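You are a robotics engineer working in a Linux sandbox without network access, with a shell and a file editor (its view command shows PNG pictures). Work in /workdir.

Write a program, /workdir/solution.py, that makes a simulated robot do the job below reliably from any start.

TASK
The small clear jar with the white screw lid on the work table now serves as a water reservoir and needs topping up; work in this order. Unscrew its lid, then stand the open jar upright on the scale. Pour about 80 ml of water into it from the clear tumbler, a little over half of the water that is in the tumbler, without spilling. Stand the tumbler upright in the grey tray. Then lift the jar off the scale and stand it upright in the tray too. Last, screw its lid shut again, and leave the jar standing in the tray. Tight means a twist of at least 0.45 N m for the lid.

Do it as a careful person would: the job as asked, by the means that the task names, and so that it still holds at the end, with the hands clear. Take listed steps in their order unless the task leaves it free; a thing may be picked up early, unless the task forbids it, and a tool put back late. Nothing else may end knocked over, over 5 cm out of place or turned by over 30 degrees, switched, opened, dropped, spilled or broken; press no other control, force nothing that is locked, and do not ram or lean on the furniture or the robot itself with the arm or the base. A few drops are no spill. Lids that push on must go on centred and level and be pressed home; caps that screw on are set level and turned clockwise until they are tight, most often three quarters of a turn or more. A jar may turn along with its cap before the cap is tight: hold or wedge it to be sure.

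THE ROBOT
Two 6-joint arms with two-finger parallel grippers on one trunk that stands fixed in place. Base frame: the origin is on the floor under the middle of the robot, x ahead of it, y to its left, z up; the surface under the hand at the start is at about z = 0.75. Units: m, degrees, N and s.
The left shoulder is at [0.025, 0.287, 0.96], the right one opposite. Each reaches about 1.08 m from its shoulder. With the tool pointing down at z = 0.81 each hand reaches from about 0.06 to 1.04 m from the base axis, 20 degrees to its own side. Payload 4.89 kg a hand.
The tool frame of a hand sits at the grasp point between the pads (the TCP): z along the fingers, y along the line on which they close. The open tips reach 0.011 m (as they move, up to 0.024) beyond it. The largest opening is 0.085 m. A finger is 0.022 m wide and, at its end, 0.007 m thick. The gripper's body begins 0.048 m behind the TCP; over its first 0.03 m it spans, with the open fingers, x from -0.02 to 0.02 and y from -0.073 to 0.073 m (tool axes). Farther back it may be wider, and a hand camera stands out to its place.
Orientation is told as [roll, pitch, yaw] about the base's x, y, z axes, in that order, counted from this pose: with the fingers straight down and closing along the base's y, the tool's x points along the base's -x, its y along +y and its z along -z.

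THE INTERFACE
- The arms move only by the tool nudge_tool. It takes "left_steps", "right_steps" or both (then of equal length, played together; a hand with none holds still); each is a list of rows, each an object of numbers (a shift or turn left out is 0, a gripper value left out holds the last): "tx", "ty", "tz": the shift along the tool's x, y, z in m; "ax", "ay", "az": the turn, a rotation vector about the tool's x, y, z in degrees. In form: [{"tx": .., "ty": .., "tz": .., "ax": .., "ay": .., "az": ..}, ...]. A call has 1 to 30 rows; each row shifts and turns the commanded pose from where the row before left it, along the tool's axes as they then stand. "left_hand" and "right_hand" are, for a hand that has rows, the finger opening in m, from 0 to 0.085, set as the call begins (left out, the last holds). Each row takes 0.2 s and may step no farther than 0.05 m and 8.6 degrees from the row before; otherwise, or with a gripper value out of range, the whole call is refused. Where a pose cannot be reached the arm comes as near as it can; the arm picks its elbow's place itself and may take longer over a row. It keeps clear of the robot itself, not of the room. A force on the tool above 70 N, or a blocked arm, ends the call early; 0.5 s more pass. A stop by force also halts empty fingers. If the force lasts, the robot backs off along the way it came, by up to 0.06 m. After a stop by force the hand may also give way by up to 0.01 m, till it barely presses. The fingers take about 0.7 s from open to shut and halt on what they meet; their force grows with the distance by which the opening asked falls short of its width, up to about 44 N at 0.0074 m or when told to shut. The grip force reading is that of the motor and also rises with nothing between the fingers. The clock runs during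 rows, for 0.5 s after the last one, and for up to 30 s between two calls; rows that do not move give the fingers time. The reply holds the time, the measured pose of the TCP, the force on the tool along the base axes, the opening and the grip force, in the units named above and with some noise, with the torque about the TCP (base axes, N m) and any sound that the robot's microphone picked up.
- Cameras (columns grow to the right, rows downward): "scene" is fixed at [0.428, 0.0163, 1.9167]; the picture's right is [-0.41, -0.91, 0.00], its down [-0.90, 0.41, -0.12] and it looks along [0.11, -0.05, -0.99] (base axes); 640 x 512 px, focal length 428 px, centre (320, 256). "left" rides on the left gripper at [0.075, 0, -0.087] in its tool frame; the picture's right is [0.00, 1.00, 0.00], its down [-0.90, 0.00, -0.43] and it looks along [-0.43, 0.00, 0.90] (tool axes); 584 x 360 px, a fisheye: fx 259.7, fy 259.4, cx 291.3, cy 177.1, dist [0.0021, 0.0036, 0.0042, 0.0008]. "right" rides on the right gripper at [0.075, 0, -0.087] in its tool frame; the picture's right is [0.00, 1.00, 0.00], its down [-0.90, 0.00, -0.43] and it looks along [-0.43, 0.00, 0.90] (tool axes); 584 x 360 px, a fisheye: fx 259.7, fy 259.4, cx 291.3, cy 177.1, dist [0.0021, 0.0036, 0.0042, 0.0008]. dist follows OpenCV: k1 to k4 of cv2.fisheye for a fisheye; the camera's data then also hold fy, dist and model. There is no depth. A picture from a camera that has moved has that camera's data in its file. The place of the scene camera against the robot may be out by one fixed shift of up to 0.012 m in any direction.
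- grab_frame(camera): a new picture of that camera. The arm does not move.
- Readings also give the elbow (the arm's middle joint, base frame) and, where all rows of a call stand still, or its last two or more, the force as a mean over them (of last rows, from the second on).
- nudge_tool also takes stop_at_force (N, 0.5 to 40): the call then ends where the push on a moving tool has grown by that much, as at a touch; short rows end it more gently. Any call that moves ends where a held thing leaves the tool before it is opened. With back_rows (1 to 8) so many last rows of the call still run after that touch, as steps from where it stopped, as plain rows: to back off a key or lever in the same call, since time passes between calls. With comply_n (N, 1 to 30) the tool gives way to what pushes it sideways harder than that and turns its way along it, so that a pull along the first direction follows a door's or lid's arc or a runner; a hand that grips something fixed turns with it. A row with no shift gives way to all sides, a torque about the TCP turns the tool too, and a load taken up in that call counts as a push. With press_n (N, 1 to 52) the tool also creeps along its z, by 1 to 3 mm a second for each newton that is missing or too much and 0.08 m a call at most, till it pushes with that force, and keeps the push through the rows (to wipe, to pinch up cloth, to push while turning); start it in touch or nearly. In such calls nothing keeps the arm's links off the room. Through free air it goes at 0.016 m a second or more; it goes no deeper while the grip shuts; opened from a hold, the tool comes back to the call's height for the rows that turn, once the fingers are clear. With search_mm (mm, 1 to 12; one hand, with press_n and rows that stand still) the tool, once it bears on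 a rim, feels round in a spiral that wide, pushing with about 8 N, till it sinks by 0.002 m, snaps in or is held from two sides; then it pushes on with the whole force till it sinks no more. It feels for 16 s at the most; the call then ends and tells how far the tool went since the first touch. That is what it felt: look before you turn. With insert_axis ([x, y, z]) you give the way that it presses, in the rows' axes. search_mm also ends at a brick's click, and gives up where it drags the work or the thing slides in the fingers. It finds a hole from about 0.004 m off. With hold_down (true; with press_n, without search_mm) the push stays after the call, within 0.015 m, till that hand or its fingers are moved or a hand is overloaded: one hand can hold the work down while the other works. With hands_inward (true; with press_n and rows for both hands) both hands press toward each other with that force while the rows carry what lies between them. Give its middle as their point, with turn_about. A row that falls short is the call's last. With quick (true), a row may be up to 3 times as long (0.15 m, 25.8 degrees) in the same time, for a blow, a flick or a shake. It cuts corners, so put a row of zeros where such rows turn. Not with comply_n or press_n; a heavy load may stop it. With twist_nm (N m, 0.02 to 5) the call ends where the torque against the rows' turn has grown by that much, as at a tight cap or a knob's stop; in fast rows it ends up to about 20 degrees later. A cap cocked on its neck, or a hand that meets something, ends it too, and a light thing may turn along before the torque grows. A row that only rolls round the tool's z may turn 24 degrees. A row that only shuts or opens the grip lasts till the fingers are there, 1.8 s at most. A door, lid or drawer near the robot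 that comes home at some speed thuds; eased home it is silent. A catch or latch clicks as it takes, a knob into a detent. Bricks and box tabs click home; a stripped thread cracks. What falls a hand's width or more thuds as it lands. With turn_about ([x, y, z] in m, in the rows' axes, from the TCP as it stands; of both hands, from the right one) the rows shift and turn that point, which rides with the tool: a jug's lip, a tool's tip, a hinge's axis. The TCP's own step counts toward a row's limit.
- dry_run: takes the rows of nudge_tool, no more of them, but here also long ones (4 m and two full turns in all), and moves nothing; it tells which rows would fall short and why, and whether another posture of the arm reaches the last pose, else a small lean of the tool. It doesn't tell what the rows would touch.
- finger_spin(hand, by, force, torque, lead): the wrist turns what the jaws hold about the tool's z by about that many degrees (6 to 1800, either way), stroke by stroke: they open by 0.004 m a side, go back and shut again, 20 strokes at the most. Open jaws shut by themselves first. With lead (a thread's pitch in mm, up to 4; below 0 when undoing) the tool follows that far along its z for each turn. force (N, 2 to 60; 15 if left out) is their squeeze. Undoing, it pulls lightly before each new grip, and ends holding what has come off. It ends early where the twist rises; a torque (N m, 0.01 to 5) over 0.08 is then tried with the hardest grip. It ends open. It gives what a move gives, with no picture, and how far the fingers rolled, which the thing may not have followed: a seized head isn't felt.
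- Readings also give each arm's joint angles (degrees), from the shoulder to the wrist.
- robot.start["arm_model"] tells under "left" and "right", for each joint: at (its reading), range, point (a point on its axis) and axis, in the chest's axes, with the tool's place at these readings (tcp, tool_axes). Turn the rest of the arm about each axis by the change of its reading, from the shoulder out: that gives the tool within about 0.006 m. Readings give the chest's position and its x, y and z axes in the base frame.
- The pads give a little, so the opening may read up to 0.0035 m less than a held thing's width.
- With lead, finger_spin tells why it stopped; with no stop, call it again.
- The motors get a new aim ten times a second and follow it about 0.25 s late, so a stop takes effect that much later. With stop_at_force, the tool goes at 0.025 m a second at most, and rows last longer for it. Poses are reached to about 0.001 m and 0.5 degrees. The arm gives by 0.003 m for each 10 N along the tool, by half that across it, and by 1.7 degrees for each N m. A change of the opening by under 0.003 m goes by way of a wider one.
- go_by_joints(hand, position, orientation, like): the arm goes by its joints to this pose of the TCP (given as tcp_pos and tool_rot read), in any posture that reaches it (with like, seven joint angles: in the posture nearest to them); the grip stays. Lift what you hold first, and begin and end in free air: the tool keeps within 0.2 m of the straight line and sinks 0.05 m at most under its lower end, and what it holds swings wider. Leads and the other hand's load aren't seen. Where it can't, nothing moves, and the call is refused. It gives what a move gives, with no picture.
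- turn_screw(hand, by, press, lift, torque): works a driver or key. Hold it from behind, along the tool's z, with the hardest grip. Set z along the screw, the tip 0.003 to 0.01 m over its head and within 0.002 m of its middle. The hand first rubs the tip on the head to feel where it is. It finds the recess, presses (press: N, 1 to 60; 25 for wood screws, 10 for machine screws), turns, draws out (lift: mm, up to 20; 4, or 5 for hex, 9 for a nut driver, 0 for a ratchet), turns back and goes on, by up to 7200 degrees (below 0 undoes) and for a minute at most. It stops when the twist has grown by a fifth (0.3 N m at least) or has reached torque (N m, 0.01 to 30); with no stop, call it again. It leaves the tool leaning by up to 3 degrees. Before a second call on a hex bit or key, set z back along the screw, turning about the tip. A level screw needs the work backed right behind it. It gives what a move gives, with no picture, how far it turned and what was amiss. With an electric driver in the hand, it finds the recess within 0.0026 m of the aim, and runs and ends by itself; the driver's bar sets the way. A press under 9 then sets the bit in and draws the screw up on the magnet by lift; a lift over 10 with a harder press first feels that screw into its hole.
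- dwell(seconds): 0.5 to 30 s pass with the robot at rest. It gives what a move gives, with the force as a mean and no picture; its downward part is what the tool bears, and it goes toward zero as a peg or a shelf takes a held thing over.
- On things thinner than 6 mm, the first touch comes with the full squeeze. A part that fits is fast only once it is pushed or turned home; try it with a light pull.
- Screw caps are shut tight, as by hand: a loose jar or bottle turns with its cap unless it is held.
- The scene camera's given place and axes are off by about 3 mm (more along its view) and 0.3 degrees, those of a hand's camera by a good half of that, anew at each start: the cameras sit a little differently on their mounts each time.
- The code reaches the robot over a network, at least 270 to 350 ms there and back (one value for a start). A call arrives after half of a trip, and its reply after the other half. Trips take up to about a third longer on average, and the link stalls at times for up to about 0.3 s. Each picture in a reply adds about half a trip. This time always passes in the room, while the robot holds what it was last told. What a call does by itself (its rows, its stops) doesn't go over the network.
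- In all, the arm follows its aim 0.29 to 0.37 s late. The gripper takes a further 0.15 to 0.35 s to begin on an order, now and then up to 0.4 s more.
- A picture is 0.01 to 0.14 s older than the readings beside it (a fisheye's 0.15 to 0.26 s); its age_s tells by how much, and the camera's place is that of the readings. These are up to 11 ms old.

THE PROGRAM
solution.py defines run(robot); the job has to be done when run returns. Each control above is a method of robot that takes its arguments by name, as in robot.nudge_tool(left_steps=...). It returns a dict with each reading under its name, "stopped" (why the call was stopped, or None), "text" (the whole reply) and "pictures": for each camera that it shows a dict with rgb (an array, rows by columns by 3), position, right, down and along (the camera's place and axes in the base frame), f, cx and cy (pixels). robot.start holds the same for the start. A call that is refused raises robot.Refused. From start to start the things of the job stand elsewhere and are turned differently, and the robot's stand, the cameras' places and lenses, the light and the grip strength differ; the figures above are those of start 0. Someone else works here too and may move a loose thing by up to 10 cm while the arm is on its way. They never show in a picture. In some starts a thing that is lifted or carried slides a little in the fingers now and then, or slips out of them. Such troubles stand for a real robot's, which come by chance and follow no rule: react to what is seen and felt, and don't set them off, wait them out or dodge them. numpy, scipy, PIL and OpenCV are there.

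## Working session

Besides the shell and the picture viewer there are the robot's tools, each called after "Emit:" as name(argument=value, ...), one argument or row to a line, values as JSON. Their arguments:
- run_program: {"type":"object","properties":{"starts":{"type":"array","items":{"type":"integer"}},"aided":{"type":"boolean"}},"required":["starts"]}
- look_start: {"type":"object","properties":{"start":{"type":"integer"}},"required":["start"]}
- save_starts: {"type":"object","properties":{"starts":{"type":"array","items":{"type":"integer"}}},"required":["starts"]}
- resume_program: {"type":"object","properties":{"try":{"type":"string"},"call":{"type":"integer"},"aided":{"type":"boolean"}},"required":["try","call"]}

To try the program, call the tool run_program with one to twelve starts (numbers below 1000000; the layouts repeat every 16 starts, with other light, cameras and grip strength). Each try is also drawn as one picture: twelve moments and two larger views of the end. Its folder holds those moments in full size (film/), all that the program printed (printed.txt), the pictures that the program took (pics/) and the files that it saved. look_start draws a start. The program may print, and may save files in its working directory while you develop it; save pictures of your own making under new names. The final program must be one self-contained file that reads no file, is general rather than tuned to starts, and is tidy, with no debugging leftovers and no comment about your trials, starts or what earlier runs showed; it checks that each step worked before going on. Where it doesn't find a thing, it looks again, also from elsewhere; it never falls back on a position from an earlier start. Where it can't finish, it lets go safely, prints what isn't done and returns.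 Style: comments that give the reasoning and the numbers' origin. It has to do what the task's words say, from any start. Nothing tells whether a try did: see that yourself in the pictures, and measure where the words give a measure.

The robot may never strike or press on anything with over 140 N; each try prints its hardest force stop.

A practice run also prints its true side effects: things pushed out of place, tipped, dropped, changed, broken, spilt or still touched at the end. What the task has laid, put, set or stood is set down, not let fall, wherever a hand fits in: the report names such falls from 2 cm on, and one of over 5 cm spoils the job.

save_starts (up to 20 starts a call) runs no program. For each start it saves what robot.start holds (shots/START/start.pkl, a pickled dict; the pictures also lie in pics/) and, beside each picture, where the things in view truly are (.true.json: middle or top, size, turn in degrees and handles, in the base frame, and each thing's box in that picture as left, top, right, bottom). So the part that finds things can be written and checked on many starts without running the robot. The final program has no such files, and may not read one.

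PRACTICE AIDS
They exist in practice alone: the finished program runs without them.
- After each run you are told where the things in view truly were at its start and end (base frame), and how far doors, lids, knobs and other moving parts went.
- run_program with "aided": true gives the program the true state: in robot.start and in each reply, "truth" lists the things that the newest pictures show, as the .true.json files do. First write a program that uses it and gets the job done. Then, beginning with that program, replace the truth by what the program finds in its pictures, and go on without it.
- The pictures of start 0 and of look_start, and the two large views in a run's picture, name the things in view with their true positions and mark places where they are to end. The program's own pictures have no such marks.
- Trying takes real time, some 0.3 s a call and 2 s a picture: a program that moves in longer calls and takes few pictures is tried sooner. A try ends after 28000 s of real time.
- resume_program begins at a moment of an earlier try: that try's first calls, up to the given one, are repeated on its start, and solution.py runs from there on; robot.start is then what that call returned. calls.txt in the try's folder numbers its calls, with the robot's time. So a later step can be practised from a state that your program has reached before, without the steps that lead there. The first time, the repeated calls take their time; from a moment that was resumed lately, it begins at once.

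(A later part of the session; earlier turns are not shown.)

```bash
cd /workdir; ls; ls dev src runs; cat dev/build.sh; wc -l src/*; cat src/10_head.py src/20_arm.py
```

```text
dev
pics
runs
shots
solution.py
src
start0
dev:
a.png
aided1.py
b.png
bare.pkl
build.sh
c1.py
c2.py
c3.py
c4.py
c5.py
clr.py
clr2.py
d1.py
d2.py
d3.py
d4.py
d5.py
data.py
disp.pkl
e1.py
e2.py
e3.py
e4.py
e5.py
e6.py
e7.py
e8.py
e_jar.txt
e_scale.txt
e_tray.txt
e_tum.txt
f1.py
f2.py
f3.py
flow.py
grid.py
kin.py
lib.py
m0.png
m1.png
m2.png
m3.png
mk.sh
mock.py
mont.py
o0.txt
o1.txt
ov.py
pm.py
pour1.py
pour2.py
pour_common.py
pr.sh
prof.py
pv.py
px.sh
px_head.py
rect.py
screw1.py
study.py
study2.py
study3.py
summ.py
t1.py
t2.py
t3.py
vs.py
x1.py
x2.py
x3.py
x_lib.py

runs:
002_start0
003_start0
004_start0
005_start0
006_start0
007_start0
008_start0
009_start0
010_start0
012_start1
012_start13
013_start1
014_start13
015_start13
016_start13
017_start13
018_start1

src:
10_head.py
20_arm.py
30_sight.py
35_models.py
40_hands.py
50_job.py
90_debug.py
#!/bin/bash
# build.sh [final] | build.sh RUN CALL STEP [STOPSTEP]
cd /workdir; cat src/[1-5]*.py > solution.py
[ "$1" = final ] && exit
cat src/90_debug.py >> solution.py
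if [ -n "$2" ]; then python - "$@" >> solution.py <<'P'
import sys,glob,json
d=json.load(open(glob.glob('/workdir/runs/%s*/state_%03d.json'%(sys.argv[1],int(sys.argv[2])))[0]))
print('RESUME = (%r, %r)'%(sys.argv[3],d))
if len(sys.argv)>4: print('DBG["stop"] = %r'%sys.argv[4])
P
fi
python -c "import solution"
   68 src/10_head.py
  255 src/20_arm.py
  200 src/30_sight.py
  101 src/35_models.py
  364 src/40_hands.py
  386 src/50_job.py
   75 src/90_debug.py
 1449 total
"""Top up the jar: unscrew it, pour 80 ml into it on the scale, stand tumbler and jar in the tray, screw it shut.

The right hand holds the jar from the side and reads the scale; the left hand works the lid from above and
the tumbler from the side. Lengths are in m, angles in degrees, places in the base frame.
"""
from functools import partial
from itertools import product, takewhile

import cv2
import numpy as np
from scipy import ndimage
from scipy.spatial.distance import cdist
from scipy.spatial.transform import Rotation

# Sizes of the things, as measured on them.
TABLE = 0.75
JAR_R, JAR_H, NECK_R = 0.036, 0.118, 0.0275
LID_R, LID_H, PITCH = 0.0305, 0.015, 0.0035
LID_SHUT, LID_LOOSE = 0.106, 0.109                # the lid's lower edge over the jar's foot: tight, and laid on
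TUMBLER_R, TUMBLER_H = 0.039, 0.092
SCALE_HALF, SCALE_TOP = np.array([0.109, 0.084]), TABLE + 0.018      # its x runs from the display to the pan
DISPLAY_HALF, DISPLAY_X, PAN_X = (0.0125, 0.031), -0.086, 0.018
TRAY_HALF = np.array([0.084, 0.129])              # to the outside of its rim; the floor is 0.007 less all round
TRAY_FLOOR, TRAY_RIM = TABLE + 0.004, TABLE + 0.030
CLUTTER = 0.03                                    # the tools and parts that lie about are no higher

UP = np.array([0.0, 0.0, 1.0])
OPEN = 0.085


class Trouble(Exception):
    """A step did not work and cannot be put right."""


class Slipped(Exception):
    """A thing has left the fingers, or hangs in them too badly to go on. The argument is that thing."""


def at(xy, z):
    return np.array([xy[0], xy[1], z], float)


def heading(angle):
    """The level unit vector at this bearing."""
    return np.array([np.cos(np.radians(angle)), np.sin(np.radians(angle)), 0.0])


def bearing(v):
    return np.degrees(np.arctan2(v[1], v[0]))


def turn(axis, angle):
    return Rotation.from_rotvec(np.asarray(axis, float) * np.radians(angle)).as_matrix()


def turn_between(Ra, Rb):
    """The rotation vector (degrees, base axes) that takes Ra to Rb."""
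    return np.degrees(Rotation.from_matrix(Rb @ Ra.T).as_rotvec())


def upright(axis):
    """The least turn that makes this axis point up."""
    return turn(np.cross(axis, UP), np.degrees(1 / np.sinc(np.arccos(min(axis[2], 1.0)) / np.pi)))


def norm(v):
    return float(np.linalg.norm(v))


# ----------------------------------------------------------------------------------------------------------------
# The arms
# ----------------------------------------------------------------------------------------------------------------

# Link lengths, joint ranges and the right arm's base, from robot.start["arm_model"]; the left arm is its mirror.
UPPER, FORE, SIDE, WRIST, HAND = 0.425, 0.392, 0.134, 0.100, 0.242
SHOULDER = np.array([0.06, -0.42, 0.96])
RANGES = np.array([[-170, 170], [-95, 112], [2, 164], [-66, 273], [-170, 170], [-175, 175]], float)
TRUNK_FRONT, TRUNK_TOP = 0.18, 0.805              # the plate that bears the arms, as far as dry_run keeps off it
POINTING_DOWN = np.diag([-1.0, 1.0, -1.0])


def from_side(azimuth, dip):
    """Tool axes with the fingers pointing at this bearing, dip below level, the camera on top."""
    ahead, d = heading(azimuth), np.radians(dip)
    z = np.cos(d) * ahead - np.sin(d) * UP
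    x = np.sin(d) * ahead + np.cos(d) * UP
    return np.stack([x, np.cross(z, x), z], 1)


def from_above(azimuth, lean=0.0):
    """Tool axes with the fingers pointing down, leaning toward this bearing, the camera behind them."""
    return from_side(azimuth, 90.0 - lean) * [-1, -1, 1]


def dip_of(R):
    return -np.degrees(np.arcsin(np.clip(R[2, 2], -1, 1)))


def tip_reach(width):
    """How far the fingertips stand beyond the TCP: they swing forward from 0.011 to 0.024 as they close."""
    return float(np.interp(width, [0.0, 0.04, 0.061, 0.072, 0.085], [0.024, 0.0225, 0.019, 0.016, 0.011]))


def rod(a, b, radius, count):
    return np.c_[np.linspace(a, b, count), np.full(count, radius)]


def hand_balls(width):
    """The gripper as balls (x, y, z, radius) in the tool frame, measured from pictures of it."""
    half, tip = width / 2, tip_reach(width)
    balls = [[0.081, 0, -0.098, 0.020], [0.055, 0, -0.113, 0.011],       # the camera and its stalk
             [-0.039, 0, -0.098, 0.018], [-0.039, 0, -0.110, 0.018],     # the plug box opposite to it
             [0, 0, -0.115, 0.039], [0, 0, -0.150, 0.040]]
    for s in (1, -1):
        balls += [[0, s * half, tip - 0.010, 0.012], [0, s * half, tip - 0.028, 0.012], [0, s * 0.017, -0.072, 0.025]]
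        balls += list(rod([0, s * (half + 0.015), tip - 0.052], [0, s * 0.054, -0.082], 0.017, 4))
    return np.array(balls)


def upright_balls(radius, height):
    """A vessel with its foot at the origin as rings of small balls, which follow its wall and flat ends closely."""
    ring = np.array([heading(a) for a in range(0, 360, 30)] + [np.zeros(3)]) * (radius - 0.007)
    return np.vstack([np.c_[ring + z * UP, np.full(len(ring), 0.008)]
                      for z in np.linspace(0.008, height - 0.008, 1 + int(height / 0.016))])


def placed(balls, p, R=np.eye(3), margin=0.0):
    return np.c_[p + balls[:, :3] @ R.T, balls[:, 3] + margin]


def gap(a, b):
    """The least distance between two sets of balls."""
    return float((cdist(a[:, :3], b[:, :3]) - a[:, 3:] - b[:, 3]).min())


# A path is a function from 0..1 to a pose of the tool (p, R).

def straight(pa, Ra, pb, Rb):
    spin = turn_between(Ra, Rb)
    return lambda s: (pa + s * (pb - pa), turn(spin, s) @ Ra)


def pieces(path, step, spin):
    """Into how many equal pieces a path must be cut for none to shift by over step or turn by over spin."""
    poses = [path(s) for s in np.linspace(0, 1, 21)]
    return int(np.ceil(20 * max(max(norm(pb - pa) / step, norm(turn_between(Ra, Rb)) / spin)
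                                for (pa, Ra), (pb, Rb) in zip(poses, poses[1:])) - 1e-3))


def rows_through(poses):
    return [dict(zip(("tx", "ty", "tz", "ax", "ay", "az"),
                     map(float, np.r_[Ra.T @ (pb - pa), Ra.T @ turn_between(Ra, Rb)])))
            for (pa, Ra), (pb, Rb) in zip(poses, poses[1:])]


class Arm:
    """One arm: its readings, its kinematics and its moves."""

    def __init__(self, robot, readings, side):
        self.robot, self.readings, self.side = robot, readings, side
        self.mirror = np.array([1.0, 1.0 if side == "right" else -1.0, 1.0])
        self.mount = None                         # its camera's place in the tool frame
        self.held = None

    def read(self, name):
        return self.readings[f"{self.side}_{name}"]

    @property
    def p(self):
        return np.array(self.read("tcp_pos"))

    @property
    def R(self):
        return Rotation.from_euler("xyz", self.read("tool_rot"), degrees=True).as_matrix() @ POINTING_DOWN

    @property
    def width(self):
        return self.read("width")

    @property
    def twist(self):
        """The torque that resists a clockwise turn about the vertical."""
        return self.read("ft_torque")[2]

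    @property
    def flipped(self):
        """With the wrist flipped the forearm lies above a level hand, as a grip from the side needs; not flipped,
        a hand that points down reaches 0.2 m farther."""
        return self.read("joint angles")[5] < 0

    def solve(self, p, R, flipped):
        """Joint angles and the links as balls for a pose of the tool, elbow up; None if it is out of reach."""
        x, z = R[:, 0] * self.mirror, R[:, 2] * self.mirror
        w3 = p * self.mirror - HAND * z
        w = w3 - SHOULDER
        if np.hypot(w[0], w[1]) < SIDE + 0.01:
            return None
        q1 = bearing(w) - np.degrees(np.arcsin(SIDE / np.hypot(w[0], w[1])))
        out, across = heading(q1), heading(q1 + 90)
        sign = -1 if flipped else 1
        pitch = np.arctan2(-sign * (z @ out), -sign * z[2])
        link = np.cos(pitch) * out - np.sin(pitch) * UP
        a, b = (w - WRIST * link) @ out, (w - WRIST * link)[2]
        cos_elbow = (a * a + b * b - UPPER ** 2 - FORE ** 2) / (2 * UPPER * FORE)
        if abs(cos_elbow) > 1:
            return None
        q3 = np.arccos(cos_elbow)
        q2 = np.arctan2(a, b) - np.arctan2(FORE * np.sin(q3), UPPER + FORE * cos_elbow)
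        q4 = (np.degrees(q2 + q3 - pitch) + 76.5) % 360 - 76.5      # wrapped midway between the joint's two ends
        q5 = sign * np.arccos(np.clip(z @ across, -1, 1))
        q6 = np.arctan2(x @ np.cross(link, z), -x @ link)
        joints = np.array([q1, np.degrees(q2), np.degrees(q3), q4, np.degrees(q5), np.degrees(q6)])
        elbow = SHOULDER + UPPER * (np.sin(q2) * out + np.cos(q2) * UP)
        w2 = w3 - WRIST * link
        w1 = w2 - SIDE * across
        links = np.vstack([rod(SHOULDER - 0.15 * UP, SHOULDER, 0.07, 3),
                           rod(SHOULDER + SIDE * across, elbow + SIDE * across, 0.06, 6),
                           rod(elbow, w1, 0.048, 8), rod(w1 - 0.02 * across, w2, 0.043, 4),
                           rod(w2 - 0.02 * link, w3, 0.043, 3), rod(w3 - 0.02 * z, w3 + 0.06 * z, 0.043, 3)])
        links[:, :3] *= self.mirror
        return joints, links

    def shape(self, p, R, width=OPEN, bend=10.0):
        """The whole arm as balls, or None if the pose is not comfortably in reach: the elbow bent by at least
        bend, no joint near its end, the wrist well off its singular line, the hand clear of its own arm."""
        solved = self.solve(p, R, self.flipped)
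        if solved is None:
            return None
        q, links = solved
        if (q < RANGES[:, 0] + 5).any() or (q > RANGES[:, 1] - 5).any() or q[2] < bend or not 22 < abs(q[4]) < 158:
            return None
        # The first 9 balls are the base and the upper arm, the next 8 the forearm, the last 6 the outer wrist.
        hand, (x, _, z, radius) = placed(hand_balls(width), p, R), links[-6:].T
        over_trunk = np.hypot(np.maximum(x - TRUNK_FRONT, 0), np.maximum(z - TRUNK_TOP, 0)) - radius
        if over_trunk.min() < 0.005 or x.min() < 0.07 or (links[3:, 2] - links[3:, 3]).min() < TABLE + CLUTTER:
            return None
        # The straighter the wrist's first joint, the sooner its housing meets the upper arm as the elbow folds.
        if q[2] > 143.5 + max(q[3], 0) / 7 or gap(links[:9], links[-6:]) < 0.015 or gap(links[:17], hand) < 0.015:
            return None
        return np.vstack([links, hand])

    def present_shape(self):
        hand = placed(hand_balls(self.width), self.p, self.R)
        solved = self.solve(self.p, self.R, self.flipped)
        return hand if solved is None else np.vstack([solved[1], hand])

    def swing(self, pa, Ra, pb, Rb, bulge):
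        """The path that takes the wrist round the arm's base, so that it never cuts through the part out of reach.
        bulge bends it sideways."""
        spin, base = turn_between(Ra, Rb), SHOULDER * self.mirror
        start, end = (np.array([norm(w[:2]), bearing(w), w[2]])
                      for w in (pa - HAND * Ra[:, 2] - base, pb - HAND * Rb[:, 2] - base))
        aside = bulge * heading(bearing(pb - pa) + 90)

        def path(s):
            r, angle, z = start + s * (end - start)
            R = turn(spin, s) @ Ra
            return base + r * heading(angle) + z * UP + HAND * R[:, 2] + aside * np.sin(np.pi * s), R
        return path

    def screw(self, centre, angle):
        """The path that turns the tool about the upright line through centre, rising as the lid's thread does."""
        p, R = self.p, self.R
        return lambda s: (centre + turn(UP, s * angle) @ (p - centre) + s * angle / 360 * PITCH * UP,
                          turn(UP, s * angle) @ R)

    def call(self, control, **arguments):
        """Returns why the call was stopped, or None. Fingers that are told to shut close on what has left them."""
        reply = getattr(self.robot, control)(**arguments)
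        self.readings.update(reply)
        if self.held and self.width < self.held.width - 0.005:
            raise Slipped(self.held)
        return reply["stopped"]

    def play(self, rows, **options):
        return self.call("nudge_tool", **{f"{self.side}_steps": rows}, **options)

    def follow(self, *paths, step=0.04, spin=7.0, **options):
        """Play paths in rows of at most step and spin, each eased in and out, in as few calls of 30 rows as can be.
        Returns why it stopped, or None."""
        calls = []
        for path in paths:
            full_rows = pieces(path, step, spin)
            parts = int(np.ceil(full_rows / 27))
            for k in range(parts):
                count = int(np.ceil(full_rows / parts)) + 2
                ease = np.minimum(3, np.minimum(np.arange(1, count + 1), np.arange(count, 0, -1)))
                rows = rows_through([path((k + s) / parts) for s in np.r_[0, np.cumsum(ease)] / ease.sum()])
                if not calls or len(calls[-1]) + len(rows) > 30:
                    calls.append([])
                calls[-1] += rows
        return next(filter(None, (self.play(rows, **options) for rows in calls)), None)

    def move(self, p, R=None, **options):
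        return self.follow(straight(self.p, self.R, p, self.R if R is None else R), **options)

    def settle(self, p, R, within=0.001):
        """Correct the small miss that is left after a move. The joints have some play, so a full correction
        would overshoot."""
        for _ in range(4):
            if norm(p - self.p) < within and norm(turn_between(self.R, R)) < 600 * within:
                return
            self.play(rows_through([straight(self.p, self.R, p, R)(s) for s in (0, 0.4, 0.8)]))

    def touch(self, shift, force=3.0, step=0.0012):
        """Creep along shift till the push grows by force, and tell if it did. The stop comes 0.3 s late, which at
        the usual pace is under 2 mm or about 10 N."""
        return self.move(self.p + shift, step=step, stop_at_force=force) is not None

    def grip(self, width):
        self.play([{}], **{f"{self.side}_hand": float(width)})

    def change_posture(self, p, R, flipped):
        joints = self.solve(p, R, flipped)[0]
        angles = Rotation.from_matrix(R @ POINTING_DOWN).as_euler("xyz", degrees=True)
        self.call("go_by_joints", hand=self.side, position=p.tolist(), orientation=angles.tolist(),
                  like=np.insert(joints, 2, 0.0).tolist())
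        if self.flipped != flipped or norm(self.p - p) > 0.02:
            raise Trouble(f"the {self.side} arm did not get into its posture")

    def look(self):
        picture = self.robot.grab_frame(camera=self.side)["pictures"][self.side]
        return View(picture, self.p + self.R @ self.mount)
```

```bash
cd /workdir; cat src/40_hands.py
```

```text
# ----------------------------------------------------------------------------------------------------------------
# Handling: finding, taking, carrying and setting down
# ----------------------------------------------------------------------------------------------------------------

CARRY = TABLE + CLUTTER + 0.008       # the height of a carried thing's foot: over the clutter and the tray's rim
BACK = 0.07                           # this far back, the fingertips are 0.025 short of a vessel


class Thing:
    """A round thing: how a hand takes it, and what is known of its place. It either stands on its foot or sits in
    the hand."""

    def __init__(self, name, model, arm, width, slants):
        self.name, self.model, self.arm, self.width = name, model, arm, width
        self.slants = slants                      # the hand's slants that can take it, the best first
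        self.slant = slants[0]                    # the one that it was last taken with
        self.foot = None                          # where it stands or last stood
        self.seat = None                          # its foot and axis in the tool frame, while it is held

    def place(self):
        """Its foot and axis."""
        if self.arm.held is not self:
            return self.foot, UP
        return self.arm.p + self.arm.R @ self.seat[0], self.arm.R @ self.seat[1]

    def balls(self, foot, axis, margin=0.0):
        return placed(upright_balls(self.model.radius, self.model.height), foot, upright(axis).T, margin)

    def carried_to(self, foot, R):
        """The pose of the hand, with axes as near to R as can be, that has the held thing upright at foot."""
        R = upright(R @ self.seat[1]) @ R
        return foot - R @ self.seat[0], R


class Vessel(Thing):
    """It is taken from the side. holds gives, for each dip of the hand, the TCP's height over the vessel's foot and
    how far it stops short of the axis, which keeps the palm off the vessel."""
    flipped, azimuths, axes = True, range(-120, 121, 3), staticmethod(from_side)

    def __init__(self, name, model, arm, width, holds):
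        super().__init__(name, model, arm, width, list(holds))
        self.holds = holds

    def grip_point(self, foot, R):
        height, short = self.holds[min(self.holds, key=lambda dip: abs(dip - dip_of(R)))]
        return foot + height * UP - short * heading(bearing(R[:, 2]))

    def approach(self, R):
        back = -BACK * heading(bearing(R[:, 2]))
        return [back + 0.1 * UP, back + 0.015 * UP, np.zeros(3)]


class Lid(Thing):
    """It is taken from above; where the arm is at its full stretch, the hand leans away from the robot."""
    flipped, azimuths, axes = False, range(-115, 65, 5), staticmethod(from_above)

    def grip_point(self, foot, R):
        """The lowest corner of the fingertips, 0.011 off their middle, ends 2.5 mm over the lid's lower edge."""
        return foot + (0.0025 - tip_reach(self.width) * R[2, 2] + 0.011 * abs(R[2, 0])) * UP

    def approach(self, R):
        return [0.1 * UP, 0.03 * UP, np.zeros(3)]


class Hands:
    """What the two arms can do with the things on the table, and what is known of where these are."""

    def __init__(self, robot):
        self.robot = robot
        readings = dict(robot.start)
        self.left, self.right = self.arms = [Arm(robot, readings, side) for side in ("left", "right")]
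        # The jar is held on its label, and level, which keeps the hand's camera out of the way of the work on the
        # lid. The tumbler is held low, so that the fingers clear the jar's mouth, and with enough dip for the wrist
        # to clear the table. The steeper holds are for a vessel that stands close to the robot.
        self.jar = Vessel("jar", SHUT_JAR, self.right, 0.0716, dict.fromkeys((1, 7, 30), (0.078, 0.006)))
        self.tumbler = Vessel("tumbler", TUMBLER, self.left, 0.0763, {16: (0.052, 0.003), 30: (0.066, 0.007)})
        self.lid = Lid("lid", LID, self.left, 0.0607, (0, 15, 25, 35))
        self.flats = {}                           # (x, y, yaw) of SCALE and TRAY

    # ---- what is where ----

    def loose(self, without=None):
        """The things whose own place is known; a lid that is on the jar has none."""
        return [t for t in (self.jar, self.tumbler, self.lid) if t is not without and t.place()[0] is not None]

    def on(self, flat, x, y, z):
        """A point given in the axes of the scale or the tray."""
        pose = self.flats[flat]
        return at(pose, z) + turn(UP, pose[2]) @ [x, y, 0.0]

    def floor(self, xy):
        """For each place, the height of what a thing stands on there."""
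        z = np.full(len(xy), TABLE)
        for flat, half, height in ((SCALE, SCALE_HALF, SCALE_TOP), (TRAY, TRAY_HALF, TRAY_FLOOR)):
            local = (xy - self.flats[flat][:2]) @ turn(UP, self.flats[flat][2])[:2, :2]
            z[(np.abs(local) < half).all(1)] = height
        return z

    def footing(self, xy):
        return at(xy, self.floor(np.array([xy[:2]]))[0])

    def vacant(self, xy, without=None):
        """One round thing fits another's model fairly well, so no find may overlap a known thing."""
        return all(norm(xy - t.place()[0][:2]) > 0.055 or t.place()[0][2] > TABLE + 0.1 for t in self.loose(without))

    def scene(self):
        return View(self.robot.grab_frame(camera="scene")["pictures"]["scene"])

    def hunt(self, name, find, ranges, step, enough, allowed, views=None):
        """Search with all cameras; if that fails, move the empty hands and search again."""
        for where in (None, (0.5, 0.4), (0.45, 0.2), (0.65, 0.25)):
            for arm in self.arms:
                if where and not arm.held:
                    p = at(where, 1.12) * arm.mirror * [1, -1, 1]
                    self.travel(arm, p, from_side(25 * arm.mirror[1], 40) if arm.flipped else from_above(0))
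            pose = locate(find, views or [self.scene()] + [arm.look() for arm in self.arms], ranges, step, enough, allowed)
            if pose is not None:
                return pose
            views = None
        raise Trouble(f"the {name} is not to be seen standing on the table")

    def hunt_for(self, thing, ranges, views=None):
        xy = self.hunt(thing.name, partial(thing.model.search, floor=self.floor), ranges, 0.005,
                       2.8 * thing.model.sure, partial(self.vacant, without=thing), views)
        thing.foot = self.footing(xy)

    def sight(self, thing, view):
        """Find a standing thing in a close picture, up to 0.12 from where it was, and tell if it is there. A chance
        fit just where it was is unlikely, so there a fainter outline will do, as in the shadow of the hand."""
        fits = [(score / 0.6 if norm(xy - thing.foot[:2]) < 0.004 else score, xy)
                for reach, step in ((0.008, 0.002), (0.12, 0.003))
                for score, xy in thing.model.search(view, near(thing.foot[:2], reach), step, self.floor)[:3]]
        score, xy = max((f for f in fits if self.vacant(f[1], thing)), key=lambda f: f[0], default=(0, None))
        if score > thing.model.sure:
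            thing.foot = self.footing(xy)
        return score > thing.model.sure

    def check_scene(self):
        """Someone may have moved a thing since it was last seen. Believe so where the scene camera shows it clearly
        better elsewhere; its error of up to 0.016 is put right by a close look when the hand gets there."""
        view = self.scene()

        def moved(find, pose, step, sure):
            here = find(view, near(pose, 0.02), 0.004)[0][0]
            score, there = find(view, near(pose[:2], 0.12) + near(pose, 0.03)[2:], step)[0]
            return there if score > max(sure, here + 0.12) else None
        for flat, pose in self.flats.items():
            there = moved(flat.search, pose, 0.012, 0.4)
            self.flats[flat] = pose if there is None else there
        for thing in self.loose():
            if thing.arm.held is not thing:
                there = moved(partial(thing.model.search, floor=self.floor), thing.foot[:2], 0.005, 1.5 * thing.model.sure)
                if there is not None and self.vacant(there, thing):
                    thing.foot = self.footing(there)

    def check_seat(self, thing):
        """See how the thing sits in the fingers now. Gives the picture."""
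        arm = thing.arm
        view = arm.look()
        score, foot, axis = thing.model.search_held(view, *thing.place(), arm.p, arm.R)
        if score < thing.model.sure - 0.04:
            raise Slipped(thing)
        # The fit's own scatter is 2 degrees for the glass, so a smaller lean is none.
        top, known = foot + thing.model.height * axis, thing.place()[1]
        axis = known if norm(axis - known) < np.radians(3.5) else axis
        thing.seat = (top - thing.model.height * axis - arm.p) @ arm.R, axis @ arm.R
        return view

    # ---- planning ----

    def tall(self, arm, without=None):
        """What an arm should stay well away from, as balls with a margin: the other arm and the round things."""
        other = self.left if arm is self.right else self.right
        return np.vstack([placed(other.present_shape(), np.zeros(3), margin=0.009)]
                         + [t.balls(*t.place(), 0.003 if t is self.lid else 0.008)
                            for t in self.loose(without) if t is not arm.held])

    def low(self):
        """What it may pass closely over: the scale and the tray's rim."""
        if len(self.flats) < 2:
            return np.array([[0, 0, 0, 0.0]])
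        top = grid(*[np.arange(0.01 - half, half - 0.009, 0.018) for half in SCALE_HALF], [SCALE_TOP - 0.011], [0.013])
        x, y = TRAY_HALF - 0.003
        corners = np.array([[x, y, 1], [x, -y, 1], [-x, -y, 1], [-x, y, 1]]) * [1, 1, TRAY_RIM - 0.003]
        rim = np.vstack([rod(corners[k - 1], corners[k], 0.005, 22) for k in range(4)])
        return np.vstack([placed(balls, at(self.flats[flat], 0), turn(UP, self.flats[flat][2]))
                          for flat, balls in ((SCALE, top), (TRAY, rim))])

    def way(self, arm, p, R, without=None):
        """The lowest and straightest clear way up, across and down to a pose, or None. A load goes round what is in
        its way rather than over it, so that it would not fall far."""
        obstacles, here, axes = np.vstack([self.tall(arm, without), self.low()]), arm.p, arm.R
        load = placed(arm.held.balls(*arm.held.place()), -here @ axes, axes.T) if arm.held else np.zeros((0, 4))

        def room(p, R):
            shape = arm.shape(p, R, arm.width, bend=3)
            return -1.0 if shape is None else gap(np.vstack([shape, placed(load, p, R)]), obstacles)

        def clear(path, least):
            return all(room(*path(s)) > least for s in np.linspace(0, 1, 1 + pieces(path, 0.015, 5))[1:])

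        def lowest(p, R):
            """The TCP's height at which hand and load are over the clutter."""
            balls = placed(np.vstack([hand_balls(arm.width), load]), p, R)
            return p[2] + CARRY - (balls[:, 2] - balls[:, 3]).min()
        heights = np.arange(max(lowest(here, axes), lowest(p, R)), 1.3, 0.04)
        bulges = (0, 0.05, -0.05, 0.1, -0.1, 0.15, -0.15, 0.2, -0.2) if arm.held else (0, 0.1, -0.1)
        # Both ends may lie within a margin, as where a thing stands; the way must not go deeper into it.
        at_start, at_end = (np.clip(room(*pose), -0.01, 0) - 0.001 for pose in ((here, axes), (p, R)))
        climbing_cost = 10 if arm.held else 1
        for z, bulge in sorted(product(heights, bulges), key=lambda way: climbing_cost * way[0] + abs(way[1])):
            a, b = at(here, max(z, here[2])), at(p, max(z, p[2]))
            up, across, down = straight(here, axes, a, axes), arm.swing(a, axes, b, R, bulge), straight(b, R, p, R)
            if clear(across, 0) and clear(up, at_start) and clear(down, at_end):
                return up, across, down
        return None

    def grips(self, thing, foot, slant, azimuths=None):
        """The hand's axes that can take or leave a thing at foot. First come those with most room round the hand
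        and in the elbow, and with the wrist farthest from its singular line."""
        arm, tall, low = thing.arm, self.tall(thing.arm, thing), self.low()
        rated = []
        for R in (thing.axes(azimuth, slant) for azimuth in azimuths or thing.azimuths):
            points = [thing.grip_point(foot, R) + shift for shift in [0.04 * UP] + thing.approach(R)]
            shapes = list(takewhile(lambda shape: shape is not None, (arm.shape(p, R) for p in points)))
            if len(shapes) < len(points):
                continue
            room, joints = gap(np.vstack(shapes), tall), np.array([arm.solve(p, R, arm.flipped)[0] for p in points])
            if room > 0 and gap(np.vstack(shapes), low) > 0:
                rated.append((1000 * min(room, 0.03) + min(160 - joints[:, 2].max(), joints[:, 2].min(), 30)
                              - 0.15 * abs(abs(joints[-1, 4]) - 90) - 0.02 * abs(joints[-1, 5]), R))
        return [R for _, R in sorted(rated, key=lambda grip: -grip[0])]

    def best_grip(self, thing, foot, slant=None, azimuths=None):
        return next(iter(self.grips(thing, foot, thing.slant if slant is None else slant, azimuths)), None)

    # ---- moves ----

    def travel(self, arm, p, R, step=0.04, without=None):
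        way = self.way(arm, p, R, without)
        if way is None:
            raise Trouble(f"the {arm.side} arm has no clear way")
        stopped = arm.follow(*way, step=step)
        if stopped and arm.held:
            raise Slipped(arm.held)
        if stopped or norm(arm.p - p) > 0.02:
            raise Trouble(f"the {arm.side} arm was stopped on its way")

    def make_way(self, arm):
        """Take an empty hand up and out to its own side, where it is in nobody's way."""
        p = np.array([0.62, -0.45, 1.05]) if arm.flipped else np.array([0.52, -0.47, 1.12])
        self.travel(arm, p * arm.mirror, from_side(0, 15) if arm.flipped else from_above(0))

    def take_posture(self, arm, flipped):
        """The hand swings wide as the wrist turns over, so that is done high up and out at the side."""
        if arm.flipped != flipped:
            self.make_way(arm)
            p = np.array([0.64, -0.47, 1.08]) if flipped else np.array([0.52, -0.47, 1.12])
            arm.change_posture(p * arm.mirror, from_side(0, 15) if flipped else from_above(0), flipped)

    def close_on(self, thing, foot):
        """Shut the fingers and tell if they hold the thing. They bring it to their middle."""
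        arm = thing.arm
        arm.grip(0.0)
        if abs(arm.width - thing.width) > 0.004:
            arm.grip(OPEN)
            return False
        foot = foot - arm.R[:, 1] * ((foot - arm.p) @ arm.R[:, 1])
        arm.held, thing.seat = thing, ((foot - arm.p) @ arm.R, UP @ arm.R)
        return True

    def reach_round(self, thing, R, stages):
        """Bring the open fingers round a standing thing, looking at each stage whether it is still there."""
        arm = thing.arm
        for k in stages:
            aim = thing.foot
            p = thing.grip_point(aim, R) + thing.approach(R)[k]
            if k == 0:
                self.travel(arm, p, R)
            elif k == 1:
                arm.move(p, R)
            elif norm(p - arm.p) > 0.003:
                arm.move(p, R, **(dict(step=0.005, stop_at_force=5) if thing is self.lid else dict(step=0.012)))
            seen = self.sight(thing, arm.look())
            # The open fingers have 4 mm to spare on each side of the tumbler.
            if not seen or norm(thing.foot - aim) > (0.025, 0.008, 0.003)[k]:
                if k == 2:
                    arm.move(arm.p + thing.approach(R)[1], step=0.012)
                if not seen:
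                    self.travel(arm, at(arm.p, max(arm.p[2], 1.0)), arm.R, without=thing)
                    self.hunt_for(thing, near(thing.foot[:2], 0.2))
                return False
        arm.settle(thing.grip_point(thing.foot, R), R, 0.0015)
        return True

    def choose_grip(self, thing, slants):
        for slant in slants:
            for R in self.grips(thing, thing.foot, slant)[:12:4]:
                if self.way(thing.arm, thing.grip_point(thing.foot, R) + thing.approach(R)[0], R):
                    thing.slant = slant
                    return R
        raise Trouble(f"there is no room to take the {thing.name}")

    def take(self, thing, slants=None):
        arm = thing.arm
        if arm.held is thing:
            return
        self.take_posture(arm, thing.flipped)
        for _ in range(6):
            already_round = norm(thing.grip_point(thing.foot, arm.R) - arm.p) < 0.006
            R = arm.R if already_round else self.choose_grip(thing, slants or thing.slants)
            if self.reach_round(thing, R, (2,) if already_round else (0, 1, 2)):
                if self.close_on(thing, thing.foot):
                    return
                arm.move(arm.p + thing.approach(R)[1], step=0.012)
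        raise Trouble(f"the {thing.name} could not be gripped")

    def stand(self, thing, where, R, on_arrival=None):
        """Carry the held thing to where() and set it down there by feel; the fingers stay shut. on_arrival gets the
        picture taken over the place, and may correct it."""
        arm = thing.arm
        if R is None:
            raise Trouble(f"there is no room to set the {thing.name} down")
        for _ in range(3):
            self.travel(arm, *thing.carried_to(at(where(), CARRY), R), step=0.03)
            view = self.check_seat(thing)
            if on_arrival:
                on_arrival(view)
            arm.settle(*thing.carried_to(at(where(), CARRY), R), 0.002)
            touched = (arm.touch((where()[2] + 0.005 - thing.place()[0][2]) * UP, force=5, step=0.004)
                       or arm.touch(-0.014 * UP))
            if touched and abs(thing.place()[0][2] - where()[2]) < 0.006:
                thing.foot = self.footing(thing.place()[0])
                return
        raise Trouble(f"the {thing.name} did not come to stand")

    def release(self, thing, leave=True):
        arm = thing.arm
        thing.foot, arm.held = self.footing(thing.place()[0]), None
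        arm.grip(OPEN)
        if leave:
            arm.move(arm.p + (0.08 * UP if thing is self.lid else thing.approach(arm.R)[1]), step=0.015)

    def put(self, thing, where, R, on_arrival=None, leave=True):
        """Stand it there, let go and see that it does stand there. Gives that picture."""
        self.stand(thing, where, R, on_arrival)
        self.release(thing, leave)
        view = thing.arm.look()
        if not self.sight(thing, view) or thing.foot[2] != where()[2]:
            raise Slipped(thing)
        return view

    def lower_and_release(self, thing):
        """Whatever still hangs in the fingers is let down till it meets something, so that it does not fall."""
        arm = thing.arm
        if arm.held is thing:
            thing.foot, arm.held = thing.place()[0], None
            hand = placed(hand_balls(arm.width), arm.p, arm.R)
            depth = min(thing.foot[2] - TABLE + 0.005, (hand[:, 2] - hand[:, 3]).min() - TABLE - 0.002)
            if arm.width > 0.02 and depth > 0:
                arm.touch(-depth * UP, step=0.003)
            self.release(thing)
```

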